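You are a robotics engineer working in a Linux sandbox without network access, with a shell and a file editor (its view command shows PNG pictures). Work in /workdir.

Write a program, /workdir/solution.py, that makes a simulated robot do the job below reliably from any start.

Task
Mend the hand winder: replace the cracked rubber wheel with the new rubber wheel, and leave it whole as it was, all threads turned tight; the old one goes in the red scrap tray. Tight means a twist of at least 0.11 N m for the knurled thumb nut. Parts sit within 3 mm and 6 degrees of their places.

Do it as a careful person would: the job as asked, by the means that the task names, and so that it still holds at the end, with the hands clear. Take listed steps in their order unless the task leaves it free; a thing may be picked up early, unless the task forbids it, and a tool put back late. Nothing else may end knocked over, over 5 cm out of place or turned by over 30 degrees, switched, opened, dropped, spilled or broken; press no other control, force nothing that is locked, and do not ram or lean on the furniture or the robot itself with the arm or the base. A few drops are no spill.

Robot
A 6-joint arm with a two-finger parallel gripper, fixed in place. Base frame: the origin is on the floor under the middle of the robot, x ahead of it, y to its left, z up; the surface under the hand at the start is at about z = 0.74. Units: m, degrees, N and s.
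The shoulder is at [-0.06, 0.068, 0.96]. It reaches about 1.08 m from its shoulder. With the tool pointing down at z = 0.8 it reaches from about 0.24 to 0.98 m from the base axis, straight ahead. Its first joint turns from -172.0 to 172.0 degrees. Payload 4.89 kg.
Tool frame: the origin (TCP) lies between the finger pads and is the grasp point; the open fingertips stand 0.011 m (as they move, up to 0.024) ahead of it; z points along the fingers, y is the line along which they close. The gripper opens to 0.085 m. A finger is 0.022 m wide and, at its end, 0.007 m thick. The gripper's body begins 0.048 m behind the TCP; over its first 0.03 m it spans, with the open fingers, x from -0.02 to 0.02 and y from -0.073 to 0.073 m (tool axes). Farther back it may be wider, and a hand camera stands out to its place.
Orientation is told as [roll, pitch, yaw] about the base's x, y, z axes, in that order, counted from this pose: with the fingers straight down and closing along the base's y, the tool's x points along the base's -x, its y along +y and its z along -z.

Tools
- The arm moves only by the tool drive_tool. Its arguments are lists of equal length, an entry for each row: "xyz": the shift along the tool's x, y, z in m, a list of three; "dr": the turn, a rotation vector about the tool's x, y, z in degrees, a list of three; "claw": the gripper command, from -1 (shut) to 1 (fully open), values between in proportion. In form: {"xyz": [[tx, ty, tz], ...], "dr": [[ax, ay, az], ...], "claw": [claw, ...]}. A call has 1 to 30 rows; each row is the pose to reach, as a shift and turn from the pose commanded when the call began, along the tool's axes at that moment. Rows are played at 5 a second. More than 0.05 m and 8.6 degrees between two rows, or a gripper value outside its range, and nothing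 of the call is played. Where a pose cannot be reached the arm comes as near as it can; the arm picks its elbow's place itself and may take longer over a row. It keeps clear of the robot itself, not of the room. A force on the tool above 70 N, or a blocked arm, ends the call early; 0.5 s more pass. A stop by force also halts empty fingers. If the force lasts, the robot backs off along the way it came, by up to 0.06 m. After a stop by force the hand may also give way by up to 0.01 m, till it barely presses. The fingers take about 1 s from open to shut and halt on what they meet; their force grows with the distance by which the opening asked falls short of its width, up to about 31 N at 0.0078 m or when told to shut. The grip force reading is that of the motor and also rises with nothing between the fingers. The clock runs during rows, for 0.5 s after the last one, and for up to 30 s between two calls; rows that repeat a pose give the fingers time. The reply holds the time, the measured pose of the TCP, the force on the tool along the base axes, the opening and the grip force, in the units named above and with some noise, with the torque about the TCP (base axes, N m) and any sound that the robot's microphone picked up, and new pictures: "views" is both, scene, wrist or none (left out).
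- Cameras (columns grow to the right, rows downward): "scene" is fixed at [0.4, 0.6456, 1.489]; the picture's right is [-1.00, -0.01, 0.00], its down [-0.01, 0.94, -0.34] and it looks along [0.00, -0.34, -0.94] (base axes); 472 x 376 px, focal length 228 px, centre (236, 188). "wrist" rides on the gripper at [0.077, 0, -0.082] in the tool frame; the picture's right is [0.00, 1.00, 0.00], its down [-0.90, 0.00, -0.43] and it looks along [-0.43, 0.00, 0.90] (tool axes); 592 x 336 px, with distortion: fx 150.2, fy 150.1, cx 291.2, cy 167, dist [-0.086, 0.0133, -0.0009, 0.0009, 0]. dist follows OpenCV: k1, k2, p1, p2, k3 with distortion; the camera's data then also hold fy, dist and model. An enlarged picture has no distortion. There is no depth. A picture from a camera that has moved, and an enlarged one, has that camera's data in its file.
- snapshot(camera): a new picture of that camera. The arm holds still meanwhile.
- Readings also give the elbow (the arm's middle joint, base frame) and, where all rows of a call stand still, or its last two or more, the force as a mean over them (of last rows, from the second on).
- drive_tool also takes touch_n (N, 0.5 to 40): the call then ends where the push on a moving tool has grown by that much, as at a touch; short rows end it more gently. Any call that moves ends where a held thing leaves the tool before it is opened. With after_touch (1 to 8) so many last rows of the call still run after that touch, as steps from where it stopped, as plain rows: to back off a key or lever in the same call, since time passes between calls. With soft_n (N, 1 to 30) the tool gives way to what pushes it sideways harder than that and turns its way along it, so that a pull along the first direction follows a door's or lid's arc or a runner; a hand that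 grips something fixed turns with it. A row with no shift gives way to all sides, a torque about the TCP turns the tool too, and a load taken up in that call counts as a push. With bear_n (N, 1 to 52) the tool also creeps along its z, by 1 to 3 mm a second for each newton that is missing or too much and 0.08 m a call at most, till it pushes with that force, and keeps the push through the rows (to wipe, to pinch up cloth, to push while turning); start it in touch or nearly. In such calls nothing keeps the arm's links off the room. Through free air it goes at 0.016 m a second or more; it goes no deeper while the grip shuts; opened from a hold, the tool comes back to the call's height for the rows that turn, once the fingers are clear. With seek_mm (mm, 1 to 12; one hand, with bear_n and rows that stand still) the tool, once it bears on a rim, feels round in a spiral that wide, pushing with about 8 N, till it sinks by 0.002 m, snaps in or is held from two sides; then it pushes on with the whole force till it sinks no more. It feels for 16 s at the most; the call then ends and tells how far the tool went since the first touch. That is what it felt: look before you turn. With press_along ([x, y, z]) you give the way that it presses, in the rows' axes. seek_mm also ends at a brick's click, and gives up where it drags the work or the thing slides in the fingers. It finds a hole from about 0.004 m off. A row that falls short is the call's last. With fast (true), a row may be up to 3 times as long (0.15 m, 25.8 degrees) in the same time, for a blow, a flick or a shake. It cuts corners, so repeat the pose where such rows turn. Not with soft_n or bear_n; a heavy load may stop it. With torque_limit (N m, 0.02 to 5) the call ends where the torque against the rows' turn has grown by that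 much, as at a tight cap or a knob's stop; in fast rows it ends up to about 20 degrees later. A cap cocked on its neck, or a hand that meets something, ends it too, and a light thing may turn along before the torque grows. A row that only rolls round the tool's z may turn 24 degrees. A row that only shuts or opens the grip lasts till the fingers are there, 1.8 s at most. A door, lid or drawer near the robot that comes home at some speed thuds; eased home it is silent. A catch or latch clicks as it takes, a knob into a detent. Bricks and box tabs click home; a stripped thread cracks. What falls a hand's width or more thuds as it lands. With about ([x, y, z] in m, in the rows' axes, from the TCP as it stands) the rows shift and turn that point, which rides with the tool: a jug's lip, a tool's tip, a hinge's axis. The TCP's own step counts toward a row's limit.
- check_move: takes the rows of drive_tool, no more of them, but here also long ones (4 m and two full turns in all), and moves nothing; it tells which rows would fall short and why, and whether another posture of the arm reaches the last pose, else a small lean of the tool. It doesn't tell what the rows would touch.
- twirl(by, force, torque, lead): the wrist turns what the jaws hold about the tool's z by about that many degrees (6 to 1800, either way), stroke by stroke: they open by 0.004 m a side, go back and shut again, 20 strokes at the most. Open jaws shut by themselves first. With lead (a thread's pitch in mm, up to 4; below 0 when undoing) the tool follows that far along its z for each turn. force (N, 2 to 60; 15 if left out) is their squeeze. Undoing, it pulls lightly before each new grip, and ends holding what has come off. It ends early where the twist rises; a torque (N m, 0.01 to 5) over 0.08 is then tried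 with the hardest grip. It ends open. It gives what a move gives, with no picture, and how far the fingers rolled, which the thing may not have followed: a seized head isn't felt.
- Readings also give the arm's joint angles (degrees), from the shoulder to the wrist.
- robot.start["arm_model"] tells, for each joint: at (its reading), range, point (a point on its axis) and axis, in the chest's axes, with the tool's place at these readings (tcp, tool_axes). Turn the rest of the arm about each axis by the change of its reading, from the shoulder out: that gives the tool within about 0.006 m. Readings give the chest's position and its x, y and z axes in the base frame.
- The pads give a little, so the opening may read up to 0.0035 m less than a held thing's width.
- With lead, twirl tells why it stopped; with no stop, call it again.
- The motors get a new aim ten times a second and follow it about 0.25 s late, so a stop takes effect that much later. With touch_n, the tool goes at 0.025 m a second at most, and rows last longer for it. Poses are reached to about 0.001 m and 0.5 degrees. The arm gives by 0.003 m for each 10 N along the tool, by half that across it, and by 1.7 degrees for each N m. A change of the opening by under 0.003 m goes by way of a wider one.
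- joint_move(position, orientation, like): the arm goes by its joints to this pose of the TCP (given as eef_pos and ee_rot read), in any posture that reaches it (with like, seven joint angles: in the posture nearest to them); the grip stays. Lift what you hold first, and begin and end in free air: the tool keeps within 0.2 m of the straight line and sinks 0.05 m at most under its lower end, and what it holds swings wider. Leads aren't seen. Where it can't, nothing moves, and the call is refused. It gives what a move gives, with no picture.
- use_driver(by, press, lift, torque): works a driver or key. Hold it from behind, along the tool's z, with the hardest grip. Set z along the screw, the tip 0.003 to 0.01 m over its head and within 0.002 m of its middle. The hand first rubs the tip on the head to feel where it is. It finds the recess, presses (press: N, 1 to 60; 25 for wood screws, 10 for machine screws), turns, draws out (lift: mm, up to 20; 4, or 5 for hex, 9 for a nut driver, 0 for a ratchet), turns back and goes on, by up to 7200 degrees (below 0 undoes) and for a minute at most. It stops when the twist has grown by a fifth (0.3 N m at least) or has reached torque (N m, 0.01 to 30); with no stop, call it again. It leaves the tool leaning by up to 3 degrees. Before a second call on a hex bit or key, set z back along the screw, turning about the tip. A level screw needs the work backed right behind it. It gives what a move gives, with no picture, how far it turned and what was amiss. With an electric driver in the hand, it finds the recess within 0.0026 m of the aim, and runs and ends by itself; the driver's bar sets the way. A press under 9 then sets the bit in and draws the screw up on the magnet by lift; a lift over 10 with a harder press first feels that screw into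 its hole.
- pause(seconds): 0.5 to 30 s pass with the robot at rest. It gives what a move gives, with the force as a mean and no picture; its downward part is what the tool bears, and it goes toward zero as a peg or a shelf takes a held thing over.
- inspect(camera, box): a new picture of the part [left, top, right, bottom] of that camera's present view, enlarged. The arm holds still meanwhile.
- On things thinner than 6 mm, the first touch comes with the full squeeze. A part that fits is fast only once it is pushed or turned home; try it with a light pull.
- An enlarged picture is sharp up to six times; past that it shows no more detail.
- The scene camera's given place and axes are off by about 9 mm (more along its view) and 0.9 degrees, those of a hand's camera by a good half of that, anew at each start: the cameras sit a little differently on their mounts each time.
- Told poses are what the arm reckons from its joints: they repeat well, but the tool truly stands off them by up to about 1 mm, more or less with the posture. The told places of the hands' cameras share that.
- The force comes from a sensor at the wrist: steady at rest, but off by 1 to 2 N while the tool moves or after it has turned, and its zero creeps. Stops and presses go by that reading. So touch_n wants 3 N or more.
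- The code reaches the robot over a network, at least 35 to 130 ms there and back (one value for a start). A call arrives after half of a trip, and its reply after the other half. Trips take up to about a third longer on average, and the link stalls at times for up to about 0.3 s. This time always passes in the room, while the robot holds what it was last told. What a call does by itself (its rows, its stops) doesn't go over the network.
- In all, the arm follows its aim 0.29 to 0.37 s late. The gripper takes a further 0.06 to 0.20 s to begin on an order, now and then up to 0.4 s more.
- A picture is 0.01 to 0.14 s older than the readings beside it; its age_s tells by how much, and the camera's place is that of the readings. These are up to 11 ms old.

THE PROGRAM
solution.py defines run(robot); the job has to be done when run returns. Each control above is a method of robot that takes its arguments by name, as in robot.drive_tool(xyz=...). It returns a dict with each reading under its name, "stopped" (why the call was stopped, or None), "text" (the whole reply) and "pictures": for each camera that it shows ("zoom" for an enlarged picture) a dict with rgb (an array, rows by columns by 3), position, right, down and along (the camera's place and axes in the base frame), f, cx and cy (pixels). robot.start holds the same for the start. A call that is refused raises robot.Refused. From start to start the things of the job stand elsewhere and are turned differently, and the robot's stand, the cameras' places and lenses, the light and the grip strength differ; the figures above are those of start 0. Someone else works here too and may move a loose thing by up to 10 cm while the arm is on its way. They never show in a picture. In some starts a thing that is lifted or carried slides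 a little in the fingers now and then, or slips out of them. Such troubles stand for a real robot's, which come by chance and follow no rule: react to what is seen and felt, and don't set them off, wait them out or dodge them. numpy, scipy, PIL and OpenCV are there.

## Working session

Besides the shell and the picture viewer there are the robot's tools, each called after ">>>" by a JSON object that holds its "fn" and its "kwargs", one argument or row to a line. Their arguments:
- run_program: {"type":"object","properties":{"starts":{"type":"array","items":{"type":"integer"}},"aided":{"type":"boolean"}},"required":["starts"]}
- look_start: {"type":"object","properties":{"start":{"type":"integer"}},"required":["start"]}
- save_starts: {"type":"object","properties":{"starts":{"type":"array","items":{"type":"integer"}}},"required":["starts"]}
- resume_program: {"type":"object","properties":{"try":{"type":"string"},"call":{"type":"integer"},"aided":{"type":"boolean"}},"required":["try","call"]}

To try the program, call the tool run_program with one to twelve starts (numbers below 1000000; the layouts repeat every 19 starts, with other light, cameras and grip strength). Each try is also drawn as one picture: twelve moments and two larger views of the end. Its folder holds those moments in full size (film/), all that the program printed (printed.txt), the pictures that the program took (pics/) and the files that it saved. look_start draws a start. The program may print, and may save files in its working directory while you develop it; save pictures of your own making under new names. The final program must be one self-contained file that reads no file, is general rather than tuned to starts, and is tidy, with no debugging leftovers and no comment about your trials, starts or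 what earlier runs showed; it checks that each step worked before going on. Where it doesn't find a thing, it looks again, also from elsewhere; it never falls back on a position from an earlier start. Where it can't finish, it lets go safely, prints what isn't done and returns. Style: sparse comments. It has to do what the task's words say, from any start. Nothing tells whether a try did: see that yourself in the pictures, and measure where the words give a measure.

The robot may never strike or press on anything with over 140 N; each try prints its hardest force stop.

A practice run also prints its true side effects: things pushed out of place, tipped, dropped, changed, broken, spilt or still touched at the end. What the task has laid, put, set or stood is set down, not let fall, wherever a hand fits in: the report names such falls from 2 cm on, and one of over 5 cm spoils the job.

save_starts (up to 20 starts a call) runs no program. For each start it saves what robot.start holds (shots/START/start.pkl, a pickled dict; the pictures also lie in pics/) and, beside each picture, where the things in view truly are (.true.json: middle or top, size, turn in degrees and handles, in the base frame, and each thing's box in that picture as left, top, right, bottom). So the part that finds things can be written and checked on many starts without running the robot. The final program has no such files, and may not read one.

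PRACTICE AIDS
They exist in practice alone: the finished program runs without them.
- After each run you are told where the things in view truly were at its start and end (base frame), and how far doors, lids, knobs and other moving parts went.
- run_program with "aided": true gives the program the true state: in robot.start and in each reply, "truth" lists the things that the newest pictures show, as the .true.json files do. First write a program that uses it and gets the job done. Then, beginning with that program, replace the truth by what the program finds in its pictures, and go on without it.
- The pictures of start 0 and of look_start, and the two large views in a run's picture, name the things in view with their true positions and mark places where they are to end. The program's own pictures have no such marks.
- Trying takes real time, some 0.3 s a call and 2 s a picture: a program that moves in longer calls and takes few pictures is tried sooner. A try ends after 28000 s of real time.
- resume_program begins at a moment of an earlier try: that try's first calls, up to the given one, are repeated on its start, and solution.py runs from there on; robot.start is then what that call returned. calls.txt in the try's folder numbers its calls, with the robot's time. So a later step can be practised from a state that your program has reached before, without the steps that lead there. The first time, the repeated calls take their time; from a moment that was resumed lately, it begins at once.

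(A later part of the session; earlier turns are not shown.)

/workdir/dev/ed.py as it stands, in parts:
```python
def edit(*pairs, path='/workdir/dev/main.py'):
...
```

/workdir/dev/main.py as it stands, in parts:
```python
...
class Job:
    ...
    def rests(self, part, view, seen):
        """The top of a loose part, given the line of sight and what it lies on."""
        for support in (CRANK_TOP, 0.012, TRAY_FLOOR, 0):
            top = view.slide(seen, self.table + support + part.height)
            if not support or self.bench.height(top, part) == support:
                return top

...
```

```bash
cd /workdir && cat dev/main.py | sed -n 420,800p
```

```text
        local = (points - self.spindle) @ spin(UP * self.heading)
        along, across = abs(local[..., 0] + 0.014), abs(local[..., 1])
        height = np.maximum(0.012 * ((along < 0.104) & (across < 0.046)), 0.004 * ((along < 0.125) & (across < 0.011)))
        for u, v, radius, top in ((-CRANK_TO_SPINDLE, 0, 0.05, CRANK_TOP), (-0.099, 0, 0.009, 0.066),
                                  (0, 0, 0.015, NUT.seat), (0.066, 0.014, 0.015, 0.07), (0.063, -0.025, 0.01, 0.03)):
            height = np.maximum(height, top * (apart(local, [u, v, 0]) < radius))
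        return height

    def height(self, points, without=None):
        """How high the known low things stand over the table at these points."""
        height = self.winder_height(points)
        for tray, (centre, yaw) in self.trays.items():
            inset = ([tray.length / 2, tray.width / 2] - abs((points - centre) @ spin(UP * yaw))[..., :2]).min(-1)
            height = np.maximum(height, np.where(inset > 0.004, TRAY_FLOOR, tray.height) * (inset > 0))
        for part, top in self.loose.items():
            if part is not without:
                height = np.maximum(height, (top[2] - self.table) * (apart(points, top) < part.width / 2))
        return height

    def note(self, view):
        """Adds a wide view to the map; returns the trays that it shows."""
        shown = []
        for tray in (SCRAP, SPARES):
            score, centre, yaw = fit_tray(view, tray, level(view.origin, self.table))
            if score > SURE:
                self.trays[tray] = centre, yaw
                shown.append(tray)
        self.bare |= ndimage.binary_opening(woodness(Plan(view, self.spindle, self.HALF, self.RES)), iterations=2)
        self.low |= self.bare | ndimage.binary_dilation(self.height(self.points) > 0, iterations=4)
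        tall = ndimage.binary_opening(~self.low, np.ones((11, 11)))
        self.room = self.distance_to(tall)
        front = np.percentile(self.depth[self.low], 2)
        self.arm_room = self.distance_to(tall & (self.depth > front + 0.06))
        return shown

    def distance_to(self, things):
        return (ndimage.distance_transform_edt(~things) - ndimage.distance_transform_edt(things)) * self.RES

    def lookup(self, field, places):
        """The values of a map at places given as x + iy."""
        cells = (places - self.points[0, 0] @ XY) / self.RES
        return ndimage.map_coordinates(field, [cells.imag, cells.real], order=1, mode="nearest")

    def crowding(self, points, yaws, lean=0):
        """How far the hand, at hovering height or lower, intrudes on the margin round tall things."""
        offsets = self.HAND[:, :3] @ spin([0, lean, 0]).T @ XY * np.exp(1j * np.radians(yaws))[..., None]
        balls = (points @ XY)[..., None] + offsets
        outward = balls[..., -1:] - self.base @ XY
        forearm = balls[..., -1:] + self.FOREARM * outward / abs(outward)
        gaps = np.concatenate([self.lookup(self.room, balls) - self.HAND[:, 3],
                               self.lookup(self.arm_room, forearm) - self.FOREARM_RADIUS], -1)
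        return np.interp(gaps, [-0.1, 0, 0.012, 0.022, 0.04], [9, 1, 0.5, 0.1, 0]).sum(-1)

    def may_hold_part(self, points):
        """Rules out the spindle and all that is not table, such as the pictures in the leaflet."""
        return (self.lookup(self.room, points @ XY) > -0.008) & (apart(points, self.spindle) > 0.01)

    def skyline(self, points):
        """The height over the table that the fingertips must clear at these points."""
        offsets = lattice(0.09, 0.003).reshape(-1, 3)
        around = points[..., None, :] + offsets
        height = np.maximum(self.height(around), 0.075 * (self.lookup(self.room, around @ XY) < 0))
        return (height - 1.5 * np.maximum(apart(offsets, 0) - 0.04, 0)).max(-1)

    def turning_point(self, start, first, goal, last):
        """The place between two poses at which to turn the hand, so that it passes tall things widely."""
        vias = np.vstack([goal, start, (lattice(0.2, 0.025) + (start + goal) / 2).reshape(-1, 3)])
        shares = np.linspace(0, 1, 20)[:, None]
        cost = self.crowding(vias, first + shares * (last - first)).mean(0) * abs(last - first) / 200
        for end, yaw in ((start, first), (goal, last)):
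            cost += apart(vias, end) * (1 + 4 * self.crowding(end + shares[..., None] * (vias - end), yaw).mean(0))
        cost[2:] += 0.02
        return vias[cost.argmin()]

    def finger_room(self, part, top, yaws, lean, opening):
        """The gap between the open fingers and the low things round a part, for each yaw."""
        offsets = lattice(0.07, 0.0015).reshape(-1, 3)
        over = self.height(top + offsets, part) - (top[2] + part.hold - FINGERTIP - self.table)
        near = (over > -0.001) & (apart(offsets, 0) > part.width / 2)
        local = offsets[near] @ XY * np.exp(-1j * np.radians(yaws))[:, None]
        slant = np.tan(np.radians(lean)) * over[near] / 2
        breadth = np.interp(over[near], [0.03, 0.05], [0.011, 0.02]) + abs(slant)
        reach = opening / 2 + np.interp(over[near], [0.018, 0.03, 0.045, 0.08], [0.008, 0.016, 0.033, 0.045])
        return np.maximum(abs(local.real - slant) - breadth, abs(local.imag) - reach).min(1, initial=1)

    def free(self):
        return self.distance_to(~ndimage.binary_closing(self.bare) | (self.height(self.points) > 0))

    def parking_place(self, near):
        free = self.free()
        merit = 8 * np.minimum(free, 0.05) + 4 * np.minimum(self.room, 0.14) - apart(self.points, near)
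        merit -= 0.3 * np.min([self.crowding(self.points, yaw) for yaw in range(0, 360, 90)], 0)
        best = np.unravel_index(merit.argmax(), merit.shape)
        if free[best] < 0.03:
            raise Unfinished("no free place on the table")
        return self.points[best]

    def tipping_place(self):
        """A place and a yaw at which the hand can lean far to both sides."""
        free = self.free()
        spots = self.points[::5, ::5][free[::5, ::5] > min(0.04, free.max() / 2)]
        yaws = bearing((spots - self.base).T)[:, None] + np.arange(-105, 106, 15)
        spots = spots[:, None]
        cost = sum(self.crowding(spots, yaws, lean) for lean in TIPPING_LEANS)
        cost += 15 * (apart(spots, self.base) - 0.58) ** 2 + apart(spots, self.spindle)
        for ahead in np.arange(-0.15, 0.16, 0.03):
            cost += 3 * ramp(self.lookup(free, spots @ XY + ahead * np.exp(1j * np.radians(yaws))), 0.05, 0) ** 2
        spot, turn = np.unravel_index(cost.argmin(), cost.shape)
        return spots[spot, 0], yaws[spot, turn]


class Job:
    def __init__(self, robot):
        self.arm = Arm(robot)
        self.eyes = Eyes(robot, self.arm)
        self.table = ROUGH_TABLE
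        self.bench = self.spindle = self.facing = self.before = None
        self.mounted = [OLD_WHEEL, BOBBIN, NUT]
        self.blocked = []

    # Getting about

    def altitude(self, points):
        """An empty hand travels over all low things; a part is carried as low as they allow."""
        if not self.arm.held:
            return self.table + HOVER
        return self.table + np.maximum(self.bench.skyline(points) + FINGERTIP + 0.012, GLIDE)

    def rise(self):
        """Draws the hand back along its own axis and sets it upright."""
        arm = self.arm
        climb = self.altitude(arm.position) - arm.aim[0][2]
        if arm.lean:
            back = -arm.axes[:, 2]
            arm.move(arm.aim[0] + back * max(climb, 0) / back[2], step=0.012)
            arm.lean = 0
            arm.go(arm.aim[0] + level(back, 0) * HOVER, step=0.015, altitude=self.altitude)
        elif climb > 0.003:
            arm.go(arm.aim[0] + UP * climb, step=0.012)

    def soar(self):
        self.rise()
        if self.arm.position[2] < self.table + OVERVIEW - 0.01:
            self.arm.go(self.in_reach(level(self.arm.position, self.table + OVERVIEW), 0), step=0.03)

    def in_reach(self, point, least):
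        radius = apart(point, self.arm.base)
        return level(self.arm.base + (point - self.arm.base) * np.clip(radius, least, REACH_ALOFT) / radius, point[2])

    def fly(self, goal, yaw):
        """Moves above everything, on a way that keeps its distance from the robot's own body."""
        arm = self.arm
        self.soar()
        start, goal, first = arm.position, level(goal, self.table + OVERVIEW), arm.yaw
        least = min(apart(start, arm.base), apart(goal, arm.base), 0.45)
        for share in np.linspace(0, 1, int(apart(start, goal) / 0.15) + 2)[1:]:
            arm.go(self.in_reach(start + share * (goal - start), least), first + share * (yaw - first))

    def hover(self, goal, yaw):
        """Brings the hand to its travelling height over a point, feeling its way where room is short."""
        arm = self.arm
        goal = level(goal, self.altitude(goal))
        wary = {"touch_n": 8} if self.bench.crowding(goal, yaw) > 0.1 else {}
        course = {"step": 0.015 if arm.held else 0.025, "altitude": self.altitude}
        self.rise()
        if arm.position[2] > self.table + HOVER + 0.02:
            self.fly(goal, yaw)
            arm.go(goal, yaw, **wary)
            return
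        if arm.position[2] > self.altitude(arm.position) + 0.01:
            arm.go(level(arm.position, self.altitude(arm.position)))
        if abs(yaw - arm.yaw) > 10 or apart(arm.position, goal) > 0.02:
            via = self.bench.turning_point(arm.position, arm.yaw, goal, yaw)
            if apart(via, arm.position) > 0.002:
                arm.go(via, **course, **wary)
            if abs(yaw - arm.yaw) > 3:
                arm.roll(yaw)
        if abs(yaw - arm.yaw) > 1 or apart(arm.position, goal) > 0.001:
            arm.go(goal, yaw, **course, **wary)

    def hover_at_spindle(self):
        """Stands over the spindle with the fingers across the winder, clear of crank and reel."""
        self.hover(self.spindle, self.facing + np.copysign(90, self.arm.yaw - self.facing))

    def on_spindle(self, height):
        return self.spindle + UP * height

    def approach(self, top, grasp):
        """Brings the hand to its travelling height, pointing at the top of a part."""
        back = -hand_axes(grasp.yaw, grasp.lean)[:, 2]
        goal = top + back * (self.altitude(top) - top[2]) / back[2]
        self.hover(goal + back * HOVER, grasp.yaw)
        if grasp.lean:
            self.arm.lean = grasp.lean
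            self.arm.go(goal, touch_n=8)

    def grasp_for(self, part, top, leans=(0,), lengthwise=None):
        """The grasp that leaves the most room for taking or leaving a part here."""
        yaws = bearing(top - self.arm.base) - 10 + np.arange(-150, 151, 3.0)
        yaws = np.r_[np.clip(self.arm.yaw, yaws[0], yaws[-1]), yaws]
        choices = []
        for lean, (slack, bonus) in product(leans, ((0.014, 0.3), (0.007, 0))):
            gap = self.bench.finger_room(part, top, yaws, lean, part.width + slack)
            cost = (np.interp(gap, [-0.03, 0, 0.001, 0.004, 0.012], [300, 20, 6, 1, 0]) - bonus + abs(lean) / 14
                    + 3 * self.bench.crowding(top, yaws, lean) + abs(yaws - self.arm.yaw) / 900)
            if lengthwise is not None:
                cost += np.interp(abs(wrap(2 * (yaws - lengthwise)) / 2), [0, 25, 50, 78, 90], [0, 1, 14, 14, 5])
            for place, failed in self.blocked:
                if apart(place, top) < 0.01 and failed.lean == lean:
                    cost += 8 * ramp(abs(wrap(yaws - failed.yaw)), 45, 10)
            choices.append((cost.min(), Grasp(yaws[cost.argmin()], lean, part.width + slack)))
        return min(choices)[1]

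    # Finding things

    def spot_crank(self, camera):
        plan = Plan(self.eyes.wide(camera), level(self.arm.base, self.table + CRANK_TOP), 1.05, 0.005)
        patches = plan.ring(redness(plan), 0, 0.04) - plan.ring(redness(plan), 0.08, 0.12)
        best = 0, None
        for _ in range(4):
            share, place = plan.best(patches)
            if share < 0.05 or best[0] > SURE:
                break
            patches[apart(plan.points, place) < 0.1] = 0
            close = Plan(self.eyes.zoom(place, 0.16, camera), place, 0.2, 0.0012)
            best = max(best, close.best(crank_score(close)), key=lambda found: found[0])
        return best

    def toward_robot(self, point, distance):
        radius = apart(point, self.arm.base)
        return self.arm.base + (point - self.arm.base) * max(radius - distance, 0.42) / radius

    def find_winder(self):
        """Returns a view from above with the tops of the nut and of the crank wheel in it."""
        arm = self.arm
        self.soar()
        for glance in (0, 0, 60, -60, 0, 120, -120, 0, 30, -30):
            score, crank = self.spot_crank("wrist")
            if score > SURE and apart(crank, arm.position) < 0.16:
                view = self.eyes.zoom(crank, 0.09)
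                plan = Plan(view, level(crank, self.table + NUT.seat), 0.1, 0.0005)
                score, nut = plan.best(nut_score(plan) * (abs(apart(plan.points, crank) - CRANK_TO_SPINDLE) < 0.008))
                if score > 0.4:
                    return view, nut, crank
                self.fly(crank, bearing(crank - arm.base) + glance)
                continue
            if score < 0.3:
                score, crank = self.spot_crank("scene")
            if score > 0.3:
                goal, glance = self.toward_robot(crank, 0.12), glance if apart(crank, arm.position) < 0.16 else 0
            else:
                plan = Plan(self.eyes.wide(), level(arm.base, self.table), 0.8, 0.01)
                wood = plan.points[ndimage.binary_opening(woodness(plan), iterations=5)]
                goal = self.toward_robot(np.median(wood, 0), 0) if len(wood) else arm.position
            self.fly(goal, bearing(goal - arm.base) + glance)
        raise Unfinished("the winder was not found")

    def measure_winder(self):
        """Fixes the spindle's place and the camera's mount by viewing the nut from all round and touching it."""
        arm, eyes = self.arm, self.eyes
        view, nut, crank = self.find_winder()
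        heading, outward = bearing(nut - crank), bearing(nut - arm.base)
        self.facing = outward + (heading - outward) % 180 - 90
        sightings, overviews = [(view, nut)], [eyes.wide()]
        height, doubt = nut[2], 0.006
        self.fly(nut, self.facing)
        overviews.append(eyes.wide())
        for over, turn in ((0.15, 0), (0.056, 0), (0.056, 90), (0.056, -90)):
            if turn:
                arm.roll(self.facing + turn)
            else:
                arm.go(nut + UP * over, self.facing)
            view = eyes.zoom(nut, 0.03)
            score, seen = detect(view, NUT, nut)
            if score > 0.4:
                sightings.append((view, seen))
                nut = eyes.calibrate(sightings, height, doubt)
            if arm.opening:
                arm.open(0)
        if len(sightings) < 4:
            raise Retry("the nut was not seen from all sides")
        arm.go(nut + UP * (FINGERTIP + 0.012), touch_n=4)
        if arm.move(nut + UP * (FINGERTIP - 0.012), step=0.001, touch_n=4):
            raise Retry("the nut was not felt where it was seen")
        height = arm.position[2] - FINGERTIP
        arm.go(level(nut, height + FINGERTIP + 0.008))
        arm.open(NUT.width + 0.012)
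        nut = eyes.calibrate(sightings, height, 0.0003)
        arm.go(nut + UP * NUT.hold, touch_n=5)
        views = [view.corrected(eyes.error) for view, _ in sightings] + [eyes.zoom(nut, 0.022)]
        nut = eyes.calibrate([(view, detect(view, NUT, nut, 0.02, 0.0002)[1]) for view in views], height, 0.0003)
        self.spindle = nut - UP * NUT.seat
        self.table = self.spindle[2]
        self.bench = Bench(arm.base, self.spindle, heading, self.facing)
        for view in overviews:
            self.bench.note(view.corrected(eyes.error))

    def top_on_spindle(self, part):
        """How high over the table the top of a part on the spindle is; None if it isn't there."""
        seat = self.on_spindle(part.seat)
        view = self.eyes.zoom(seat + UP * 0.004, 0.028)
        for lift in (0, 0.005, 0.012, 0.02):
            score, seen = detect(view, part, seat + UP * lift, 0.022, 0.00025)
            reach = apart(seat, view.origin) / apart(seen, view.origin)
            top = view.origin + reach * (seen - view.origin)
            if score > 0.45 and apart(top, seat) < 0.002 and abs(top[2] - seen[2]) < 0.0045:
                return top[2] - self.table
        return None

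    def rests(self, part, view, seen):
        """The top of a loose part, given the line of sight and what it lies on."""
        for support in (CRANK_TOP, 0.012, TRAY_FLOOR, 0):
            top = view.slide(seen, self.table + support + part.height)
            if not support or self.bench.height(top, part) == support:
                return top

    def survey(self):
        """Views the bench from always the same pose; returns the view and its plan."""
        middle = level(self.toward_robot(self.spindle, 0.1), self.table + 0.01)
        self.arm.open(FULL_OPENING)
        self.fly(middle, self.facing)
        view = self.eyes.zoom(middle, 0.3)
        return view, Plan(view, middle, 0.36, 0.0015)

    def changes(self, part):
        """Surveys the bench; returns the view, its plan and what is new there other than known things."""
        view, now = self.survey()
        before, spare = self.before
        seen = ndimage.binary_erosion(now.seen & before.seen, iterations=4)
        change = now.log - before.log
        change -= np.median(change[seen], 0)
        # Hue and sharp detail count, soft shadows don't.
        shade = change.mean(-1)
        hue = np.linalg.norm(change - shade[..., None], axis=-1)
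        change = ramp(hue + abs(shade - cv2.GaussianBlur(shade, (0, 0), 2.5)), 0.06, 0.25) * seen
        others = [top for other, top in self.bench.loose.items() if other is not part]
        for top in (self.on_spindle(OLD_WHEEL.seat), self.on_spindle(NUT.seat), spare, *others):
            change[apart(now.points, view.slide(top - UP * 0.005, now.points[0, 0, 2])) < 0.018] = 0
        return view, now, change

    def find_stray(self, part):
        """Finds a part whose face cannot be seen, as a small patch that was not there at the start."""
        view, plan, change = self.changes(part)
        patch = plan.ring(change, 0, 0.013) - 1.5 * plan.ring(change, 0.022, 0.034)
        score, seen = plan.best(patch * self.bench.may_hold_part(plan.points))
        if score > 0.35:
            self.bench.loose[part] = self.rests(part, view, seen)
        return score > 0.35

    def lengthwise(self, part):
        """The bearing along which a part on its rim looks longest; None if it looks round."""
        view, plan, change = self.changes(part)
        offsets = (plan.points - self.bench.loose[part]) @ XY
        weight = change * (abs(offsets) < 0.018)
        stretch = (weight * offsets ** 2).sum() / ((weight * abs(offsets) ** 2).sum() + 1e-9)
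        return np.degrees(np.angle(stretch)) / 2 if abs(stretch) > 0.08 else None

    def find_face(self, part, near, radius):
        """Looks for the face of a loose part from where the hand is, in ever wider circles."""
        tiles = lattice(0.4, 0.2).reshape(-1, 3)
        tiles = tiles[np.argsort(apart(tiles, 0))] + level(near, self.table + part.height)
        wide = self.eyes.wide()
        self.bench.note(wide)
        best = 0, None
        for tile in tiles[(apart(tiles, near) < radius) & wide.shows(wide.project(tiles))]:
            view = self.eyes.zoom(tile, 0.12)
            score, seen = detect(view, part, tile, 0.125, 0.0006, where=self.bench.may_hold_part)
            if score > best[0]:
                best = score, self.rests(part, view, seen)
            if best[0] > 0.75:
                break
        if best[0] > SURE:
            self.bench.loose[part] = best[1]
        return best[0] > SURE

    def search(self, part, near):
        """Looks for a loose part from above, from several places."""
        self.arm.open(FULL_OPENING)
        lookouts = ((near, 0, 0.3), (self.toward_robot(self.spindle, 0.2), 0, 0.45),
                    (self.spindle, 80, 0.3), (self.toward_robot(self.spindle, 0.1), -80, 0.6))
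        for lookout, turn, radius in lookouts:
```

```bash
cd /workdir && cat dev/main.py | sed -n 800,1200p; cat dev/tail.py; cat dev/build.sh; ls; ls dev
```

```text
        for lookout, turn, radius in lookouts:
            self.fly(lookout, self.facing + turn)
            if self.find_face(part, near, radius) or (self.before and not turn and self.find_stray(part)):
                return
        raise Unfinished(f"the {part.name} was not found")

    def find_spare(self, part):
        view, plan = self.survey()
        self.search(part, self.arm.position)
        self.before = plan, [self.bench.loose[part]]

    def look_at(self, part):
        """Updates the place of a loose part under the hand; false if it does not lie there face up."""
        near = self.bench.loose[part]
        view = self.eyes.zoom(near, 0.04)
        score, seen = detect(view, part, near, 0.045, 0.0004, where=self.bench.may_hold_part)
        if score < SURE or (part is NUT and shows_boss(view, seen)):
            return False
        self.bench.loose[part] = self.rests(part, view, seen)
        return True

    # Handling parts

    def grip_point(self, part, top):
        back = -hand_axes(self.arm.yaw, self.arm.lean)[:, 2]
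        return top + back * part.hold + UP * 0.0043 * apart(back, 0)

    def pick_up(self, part):
        arm, loose = self.arm, self.bench.loose
        for _ in range(6):
            planned = loose[part]
            grasp = self.grasp_for(part, planned, LEANS)
            arm.open(grasp.opening)
            self.blocked.append((planned, grasp))
            self.approach(planned, grasp)
            self.blocked.pop()
            if not self.look_at(part):
                self.search(part, planned)
                if apart(loose[part], planned) < 0.012:
                    self.set_right(part)
            elif apart(loose[part], planned) < 0.003:
                break
        else:
            raise Retry(f"the {part.name} was not where it had been seen")
        goal = self.grip_point(part, loose[part])
        arm.move(goal, grasp.yaw, step=0.005, touch_n=5)
        if arm.position[2] > goal[2] + 0.004:
            self.blocked.append((planned, grasp))
            raise Retry(f"the fingers met something over the {part.name}")
        arm.grip(part)
        del loose[part]
        # A part taken at a slant is set down in the open and taken again upright.
        if grasp.lean:
            self.set_aside(part, grasp.lean)
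            self.pick_up(part)

    def set_right(self, part):
        """Takes a part that lies askew into the open and tips it over until it lies face up."""
        arm, top = self.arm, self.bench.loose[part]
        grasp = self.grasp_for(part, top, LEANS, self.lengthwise(part))
        arm.open(grasp.opening)
        self.blocked.append((top, grasp))
        self.approach(top, grasp)
        arm.move(self.grip_point(part, top), step=0.004, touch_n=4)
        arm.grip(part, anyhow=True)
        del self.bench.loose[part]
        spot, yaw = self.bench.tipping_place()
        top, opening = spot + UP * part.height, part.width + 0.016
        by_faces = arm.span < 0.02
        self.hover(top, yaw + by_faces * np.copysign(90, bearing(spot - arm.base) - yaw))
        self.lower(part, top, opening)
        if by_faces:
            self.hover(top, yaw)
        arm.go(top + UP * 0.025, step=0.005, touch_n=5)
        for _ in range(5):
            if self.look_at(part):
                return
            arm.lean = TIPPING_LEANS[0]
            arm.go(self.grip_point(part, top) + UP * 0.008)
            arm.move(self.grip_point(part, top), step=0.002, touch_n=4)
            arm.grip(part)
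            arm.go(arm.position + UP * 0.012, step=0.006)
            arm.lean = TIPPING_LEANS[1]
            over = top + spin(UP * yaw) @ [0.005, 0, 0]
            arm.go(self.grip_point(part, over) + UP * 0.012)
            self.lower(part, over, opening)
            arm.lean = 0
            arm.go(top + UP * 0.025)
        raise Retry(f"the {part.name} does not lie face up")

    def unscrew(self, top):
        """Undoes the nut by half turns until it follows a light pull."""
        arm = self.arm
        for _ in range(24):
            arm.grip(NUT)
            before = arm.position[2]
            arm.roll(self.facing + 87, self.on_spindle(top + NUT.hold + 0.0055), torque_limit=0.8)
            if arm.position[2] > before + 0.0028:
                return
            arm.open(NUT.width + 0.009)
            top = min(top + PITCH / 2, NUT.seat + 0.007)
            arm.roll(self.facing - 87, self.on_spindle(top + NUT.hold))
        raise Unfinished("the thumb nut does not come off")

    def take_off(self, part):
        arm = self.arm
        arm.open(part.width + 0.01)
        if part is NUT:
            self.hover(self.spindle, self.facing - 87)
        else:
            self.hover_at_spindle()
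        top = self.top_on_spindle(part)
        if top is None or top < part.seat + 0.0015:
            top = part.seat
        arm.go(self.on_spindle(top + part.hold), step=0.005, touch_n=6)
        if part is NUT:
            self.unscrew(top)
        else:
            arm.grip(part)
        self.mounted.remove(part)
        arm.go(self.on_spindle(SPINDLE_TIP + part.height + part.hold + 0.008), step=0.005)

    def fetch(self, part):
        if self.arm.held is not part:
            if part in self.mounted:
                self.take_off(part)
            else:
                self.pick_up(part)
        self.rise()

    def lower(self, part, top, opening):
        """Lowers the held part until it stands, and lets go."""
        arm = self.arm
        goal = self.grip_point(part, top)
        if arm.move(goal + UP * 0.008, step=0.005, touch_n=4):
            arm.move(goal - UP * 0.006, step=0.001, touch_n=3)
        if arm.position[2] > goal[2] + 0.012:
            raise Retry(f"something is in the way of the {part.name}")
        arm.open(opening)
        self.bench.loose[part] = top

    def lay(self, part, top, opening):
        self.lower(part, top, opening)
        self.rise()
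        if not self.look_at(part):
            self.search(part, top)

    def set_aside(self, part, lean=0):
        top = self.bench.parking_place(self.arm.position) + UP * part.height
        grasp = self.grasp_for(part, top, [lean])
        self.approach(top, grasp)
        self.lay(part, top, grasp.opening)

    def park(self, part):
        if part not in self.bench.loose or self.bench.height(self.bench.loose[part], part):
            self.fetch(part)
            self.set_aside(part)

    def find_scrap_tray(self):
        for distance, turn in ((0.05, 0), (0.2, 0), (0.1, 80), (0.1, -80)):
            self.fly(self.toward_robot(self.spindle, distance), self.facing + turn)
            if SCRAP in self.bench.note(self.eyes.wide()):
                return
        raise Unfinished("the scrap tray was not found")

    def is_scrapped(self, part):
        if SCRAP not in self.bench.note(self.eyes.wide()):
            self.find_scrap_tray()
        centre, yaw = self.bench.trays[SCRAP]
        return (abs((self.bench.loose[part] - centre) @ spin(UP * yaw))[:2]
                < [SCRAP.length / 2 - 0.016, SCRAP.width / 2 - 0.016]).all()

    def scrap(self, part):
        if SCRAP not in self.bench.trays:
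            self.find_scrap_tray()
        for _ in range(5):
            self.fetch(part)
            top = self.bench.trays[SCRAP][0] + UP * (TRAY_FLOOR + part.height)
            grasp = self.grasp_for(part, top)
            self.approach(top, grasp)
            if SCRAP not in self.bench.note(self.eyes.wide()):
                self.find_scrap_tray()
            if apart(self.bench.trays[SCRAP][0], top) < 0.01:
                self.approach(top, grasp)
                self.lay(part, top, grasp.opening)
                if self.is_scrapped(part):
                    return
        raise Retry(f"the {part.name} is not in the scrap tray")

    def check_scrap(self, part):
        if part in self.bench.loose:
            self.search(part, self.bench.loose[part])
            if self.is_scrapped(part):
                return
        self.scrap(part)

    def offset_in_hand(self, part):
        """How far the held part seems off the middle of the grip; sliding down shows that way too."""
        centred = self.arm.position - UP * part.hold
        view = self.eyes.zoom(centred, 0.025)
        sightings = [detect(view, part, centred, 0.026, axes=hand_axes(self.arm.yaw, tilt)) for tilt in (0, 10, -10)]
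        score, seen = sightings[0]
        square = score > 0.4 and score == max(score for score, _ in sightings)
        return (seen - centred) * (score > 0.4), square

    def thread_on(self, part):
        """Carries a part to the spindle and feels its bore onto it."""
        arm = self.arm
        for tolerance in (0.0018, 0.0024, 0.003, None):
            self.fetch(part)
            if part is NUT:
                self.hover(self.spindle, self.facing + 87)
            else:
                self.hover_at_spindle()
            offset, square = self.offset_in_hand(part)
            if tolerance is None or (square and apart(offset, 0) < tolerance):
                break
            self.set_aside(part)
        entry = self.on_spindle(SPINDLE_TIP + part.height + part.hold) - offset
        arm.move(entry + UP * 0.002, step=0.004, touch_n=4)
        arm.stay(3, bear_n=5 if part is NUT else 8, seek_mm=4)
        if arm.position[2] > entry[2] - 0.003:
            self.rise()
            self.set_aside(part)
            raise Retry(f"the {part.name} did not go onto the spindle")
        self.mounted.append(part)

    def mount(self, part):
        arm = self.arm
        if part not in self.mounted:
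            self.thread_on(part)
            arm.open(part.width + 0.009)
        for push in (8, 15, None):
            self.hover_at_spindle()
            top = self.top_on_spindle(part)
            if top is not None and abs(top - part.seat) < 0.0035:
                return
            if top is None or push is None:
                raise Retry(f"the {part.name} is not seen on its seat")
            arm.open(0.012)
            arm.move(self.on_spindle(part.seat + FINGERTIP - 0.004), step=0.002, touch_n=push)

    def snug(self):
        """Turns the held nut on in small steps, lets go and returns the twist that it bore."""
        arm = self.arm
        arm.open(NUT.width + 0.009)
        if arm.yaw < self.facing - 50:
            arm.roll(self.facing)
        idle = arm.twist(3)
        arm.grip(NUT)
        twists = [idle]
        for step in range(14):
            arm.play([0 * UP] * 2, [3 * UP] * 2)
            twists.append(arm.reading["ft_torque"][2])
            loaded = np.mean(twists[-2:])
            if loaded - idle > TIGHT + 0.025 or twists[-1] - idle > 1.6 * TIGHT or (step > 3 and loaded - idle < 0.04):
                break
        arm.open(NUT.width + 0.009)
        return max(loaded, twists[-1] - 0.04) - arm.twist(4)

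    def screw_on(self, part):
        arm = self.arm
        if part not in self.mounted:
            self.thread_on(part)
            arm.roll(self.facing - 87, torque_limit=0.35)
        else:
            self.hover(self.spindle, self.facing + 87)
        for _ in range(30):
            arm.open(part.width + 0.009)
            arm.roll(self.facing + 87)
            top = self.top_on_spindle(part)
            if top is None:
                raise Retry("the thumb nut is not seen on the spindle")
            goal = self.on_spindle(top + part.hold)
            if np.linalg.norm(goal - arm.position) > 0.001:
                arm.go(goal, step=0.005)
            arm.grip(part)
            if top > part.seat + 1.3 * PITCH:
                arm.roll(self.facing - 87, goal - UP * PITCH / 2, torque_limit=0.35)
            elif not arm.roll(self.facing - 87, step=6.5, torque_limit=0.07) and self.snug() >= TIGHT:
                return
        raise Unfinished("the thumb nut does not come tight")

    def recover(self, part):
        """Gets the hand clear after a mishap and finds out where the part now is."""
        arm = self.arm
        lost = level(self.spindle if part in self.mounted and self.bench else arm.position, self.table + part.height)
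        if not arm.held or part in self.mounted:
            arm.open(part.width + 0.01)
        self.rise()
        if arm.held or self.bench is None or part in self.bench.loose:
            return
        if part in self.mounted:
            self.mounted.remove(part)
        if apart(lost, self.spindle) < 0.02:
            self.hover_at_spindle()
            if self.top_on_spindle(part) is not None:
                self.mounted.append(part)
                return
        self.search(part, lost)

    def attempt(self, step, part):
        for count in range(10):
            try:
                if count:
                    self.recover(part)
                return step(part)
            except Retry as trouble:
                print(f"Trying again: {trouble}.")
        raise Unfinished("it failed too often")

    def withdraw(self):
        part = self.arm.held
        if part in self.mounted:
            self.arm.open(part.width + 0.01)
        elif part:
            self.park(part)
        self.soar()


def run(robot):
    job = Job(robot)
    steps = [
        ("find the winder", lambda part: job.measure_winder(), NUT),
        ("find the new wheel", job.find_spare, NEW_WHEEL),
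        ("take off the thumb nut", job.park, NUT),
        ("take off the bobbin", job.park, BOBBIN),
        ("put the cracked wheel in the scrap tray", job.scrap, OLD_WHEEL),
        ("fit the new wheel", job.mount, NEW_WHEEL),
        ("refit the bobbin", job.mount, BOBBIN),
        ("turn the thumb nut tight", job.screw_on, NUT),
        ("check the scrap tray", job.check_scrap, OLD_WHEEL),
    ]
    troubles = Unfinished, Retry, robot.Refused
    try:
        while steps:
            job.attempt(*steps[0][1:])
            steps.pop(0)
        print("The winder is mended.")
    except troubles as trouble:
        print(f"Stopped: {trouble}. Not done: {', '.join(name for name, _, _ in steps)}.")
    try:
        job.withdraw()
    except troubles as trouble:
        print(f"The hand is not clear: {trouble}.")


# ---- development logging (not part of the final program)
import pickle as _pickle, time as _time, traceback as _tb
_plain_run = run
_LOG = None
_N = [0]
_JOBS = []
_VIEWS = {}
_DROP = 4.0
_MAXDROPS = 6
_HIGH = 0.7
_RNG = None


def _fmt(v):
    if isinstance(v, Part): return v.name
    if isinstance(v, Tray): return 'SCRAP' if v is SCRAP else 'SPARES'
    if isinstance(v, View): return 'view%s' % v.picture.get('call', '')
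    if isinstance(v, (tuple, list)): return '(' + ', '.join(_fmt(x) for x in v[:8]) + ')'
    if isinstance(v, np.ndarray): return str(np.round(v, 4).tolist()) if v.size < 10 else 'array'
    if isinstance(v, (float, np.floating)): return '%.4g' % v
    if isinstance(v, (Job, Arm, Eyes, Bench)) or callable(v): return ''
    return str(v)


def _log(*a):
    print(*a, file=_LOG, flush=True)


def _trace(owner, name):
    f = owner[name] if isinstance(owner, dict) else getattr(owner, name)
    def g(*a, **k):
        head = '%s(%s)' % (name, ', '.join(x for x in map(_fmt, a) if x))
        if owner is Job: _log('>', head)
        if name in ('detect', 'fit_tray') and a[0].picture.get('call') not in _VIEWS:
            p = dict(a[0].picture); p['rgb'] = cv2.imencode('.png', p['rgb'])[1]
            _VIEWS[p.get('call')] = dict(picture=p, tool=a[0].tool, error=_JOBS[0].eyes.error, what=_fmt(a[1]), near=a[2], half=a[3:4], tcp=_JOBS[0].arm.position, held=bool(_JOBS[0].arm.held))
        try:
            r = f(*a, **k)
        except Exception as e:
            _log('!', head, repr(e)); raise
        if name == 'survey':
            p = dict(r[0].picture); p['rgb'] = cv2.imencode('.png', p['rgb'])[1]
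            _VIEWS[p.get('call')] = dict(picture=p, tool=r[0].tool, error=_JOBS[0].eyes.error, what='survey', near=r[1].points.mean((0, 1)), half=(), tcp=_JOBS[0].arm.position, held=False)
            return r
        if r is not None and name != 'changes': _log('=', head, '->', _fmt(r))
        return r
    if isinstance(owner, dict): owner[name] = g
    else: setattr(owner, name, g)


class _Spy:
    def __init__(s, robot):
        s.r = robot; s.start = robot.start; s.Refused = robot.Refused; s.T = {}; s.drops = 0
    def __getattr__(s, name):
        def call(**k):
            dropped = False
            if _DROP and name == 'drive_tool' and _JOBS and _JOBS[0].arm.held and _JOBS[0].arm.held not in _JOBS[0].mounted and not _JOBS[0].arm.lean:
                way = np.linalg.norm(k['xyz'][-1]) + np.linalg.norm(k['dr'][-1]) / 1500
                if _RNG.random() < _DROP * way * (1.5 if _JOBS[0].arm.held is NUT else 0.6) and s.drops < _MAXDROPS:
                    i = _RNG.integers(len(k['xyz'])); n = min(i + 3, len(k['xyz'])); s.drops += 1
                    c = k['claw'][0]
                    k = dict(xyz=k['xyz'][:n], dr=k['dr'][:n], claw=k['claw'][:i] + [0.0] * (n - i)); dropped = True
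                    if _RNG.random() < _HIGH:
                        k = dict(xyz=[[0, 0, -.03], [0, 0, -.06]] + (np.array(k['xyz']) - [0, 0, .06]).tolist(), dr=[[0, 0, 0]] * 2 + k['dr'], claw=[c, c] + k['claw'])
                    _log('DROP', _JOBS[0].arm.held.name)
            o = getattr(s.r, name)(**k); _N[0] += 1
            if dropped: o['stopped'] = 'the held thing left the tool'
            if 'eef_pos' in o:
                opts = {a: b for a, b in k.items() if a not in ('xyz', 'dr', 'claw')}
                _log('   #%d t%.0f n%d' % (_N[0], o['time_s'], len(k.get('xyz', []))), o['eef_pos'], o['ee_rot'], 'F', o['ft_force'], 'Tz', o['ft_torque'][2], 'w', o['width'], opts or '', (o['stopped'] or '')[:70], [x[:12] for x in o if x.startswith('out of')] or '', [o[x] for x in o if 'sound' in x or 'heard' in x] or '')
            for p in (o.get('pictures') or {}).values():
                p['call'] = _N[0]; p['truth'] = o.get('truth')
            for t in o.get('truth') or []:
                if t['name'][:4] in ('knur', 'bras', 'crac', 'new ', 'red ', 'blue') and 'centre' in t:
                    v = (t['centre'], t.get('tilt'))
                    if s.T.get(t['name']) != v: _log('      truth', t['name'], t['centre'], 'tilt', t.get('tilt'), 'yaw', t.get('yaw'))
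                    s.T[t['name']] = v
            return o
        return call


def run(robot):
    global _LOG, _RNG
    _RNG = np.random.default_rng(int(abs(robot.start['eef_pos'][0]) * 1e4))
    _LOG = open('log.txt', 'w')
    for n in list(vars(Job)):
        if n[0] != '_' and n not in ('on_spindle', 'altitude', 'soar', 'in_reach', 'grip_point', 'rise', 'toward_robot', 'rests', 'hover_at_spindle', 'fetch') and callable(getattr(Job, n)): _trace(Job, n)
    _trace(Eyes, 'calibrate'); _trace(Bench, 'tipping_place')
    for n in ('detect', 'fit_tray'): _trace(globals(), n)
    jobs = _JOBS
    init = Job.__init__
    def keep(s, r): init(s, r); jobs.append(s)
    Job.__init__ = keep
    try:
        _plain_run(_Spy(robot))
    except Exception:
        _log(_tb.format_exc()); print(_tb.format_exc()[-600:])
    j = jobs[0]
    _log('error', _fmt(j.eyes.error), 'spindle', _fmt(j.spindle), 'cpu', _time.process_time())
    _pickle.dump(_VIEWS, open('views.pkl', 'wb'))
    if j.bench is not None:
        b = j.bench
        cv2.imwrite('map.png', np.uint8(np.dstack([(b.room < 0) * 160, b.bare * 110, np.clip(b.height(b.points) * 8000, 0, 255)]))[::-1])
#!/bin/sh
cd /workdir && cat dev/main.py dev/tail.py > solution.py && python -m py_compile solution.py && wc -l dev/main.py
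__pycache__
dev
pics
runs
shots
solution.py
start0
v
around.sh
base.py
build.sh
data.py
drops.py
ed.py
layouts.py
lg.sh
main.py
main_012.py
main_014.py
sm.py
t1.py
t2.py
t3.py
t4.py
t5.py
t6.py
t7.py
t8.py
tail.py
tile.py
vis.py
vw.py
```

```bash
cd /workdir && cat dev/ed.py dev/lg.sh dev/around.sh && python - <<'E'
import sys; sys.path.insert(0,'dev')
from ed import edit
edit("""        if score > 0.35:
            self.bench.loose[part] = self.rests(part, view, seen)
        return score > 0.35""","""        if score > 0.45:
            self.bench.loose[part] = self.rests(part, view, seen)
        return score > 0.45""")
E
sh dev/build.sh
```

```text
def edit(*pairs, path='/workdir/dev/main.py'):
    s=open(path).read()
    for a,b in zip(pairs[::2],pairs[1::2]):
        if isinstance(a,tuple):
            i=s.index(a[0]); j=s.index(a[1],i+1) if a[1] else len(s); assert s.count(a[0])==1,a
            s=s[:i]+b+s[j:]
        else:
            assert s.count(a)==1,(s.count(a),a)
            s=s.replace(a,b)
    open(path,'w').write(s)
#!/bin/sh
# lg.sh run from-pattern to-pattern
sed -n "/$2/,/$3/p" /workdir/runs/$1/log.txt | sed -E 's/stopped in row/STOP/; s/the force on the tool changed.*aske?d?/touch/; s/, /,/g; s/([^0-9])0\.([0-9])/\1.\2/g; s/ +/ /g' | grep -v "^> \(grasp_for\|top_on\|look_at\|fly\)" | cut -c1-${4:-150}
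#!/bin/bash
# around.sh run pattern nth before after
f=/workdir/runs/$1/log.txt
grep -v "^> \(grasp_for\|top_on\|look_at\|fly\|hover\|find_face\|survey\|find_stray\|offset\|attempt\|thread\|mount\|screw_on\)\|fit_tray\|^! \(appr\|thread\|mount\|screw\)\|^= find_face.*False" $f | awk '!(/^= detect.*0.125/ && !/-> \(0\.[5-9]/)' > /tmp/l.txt
n=$(grep -n "$2" /tmp/l.txt | sed -n "$3p" | cut -d: -f1)
sed -n "$((n-$4)),$((n+$5))p" /tmp/l.txt | sed -E 's/stopped in row/STOP/; s/the force on the tool changed.*aske?d?/touch/; s/, /,/g; s/([^0-9])0\.([0-9])/\1.\2/g; s/ +/ /g; s/ t[0-9]+ n/ n/; s/ Tz [-.0-9]+//; s/truth [a-z ]+([a-z]{3}) \[/\1 [/; s/.touch_n.: //' | cut -c1-130
1144 dev/main.py
```

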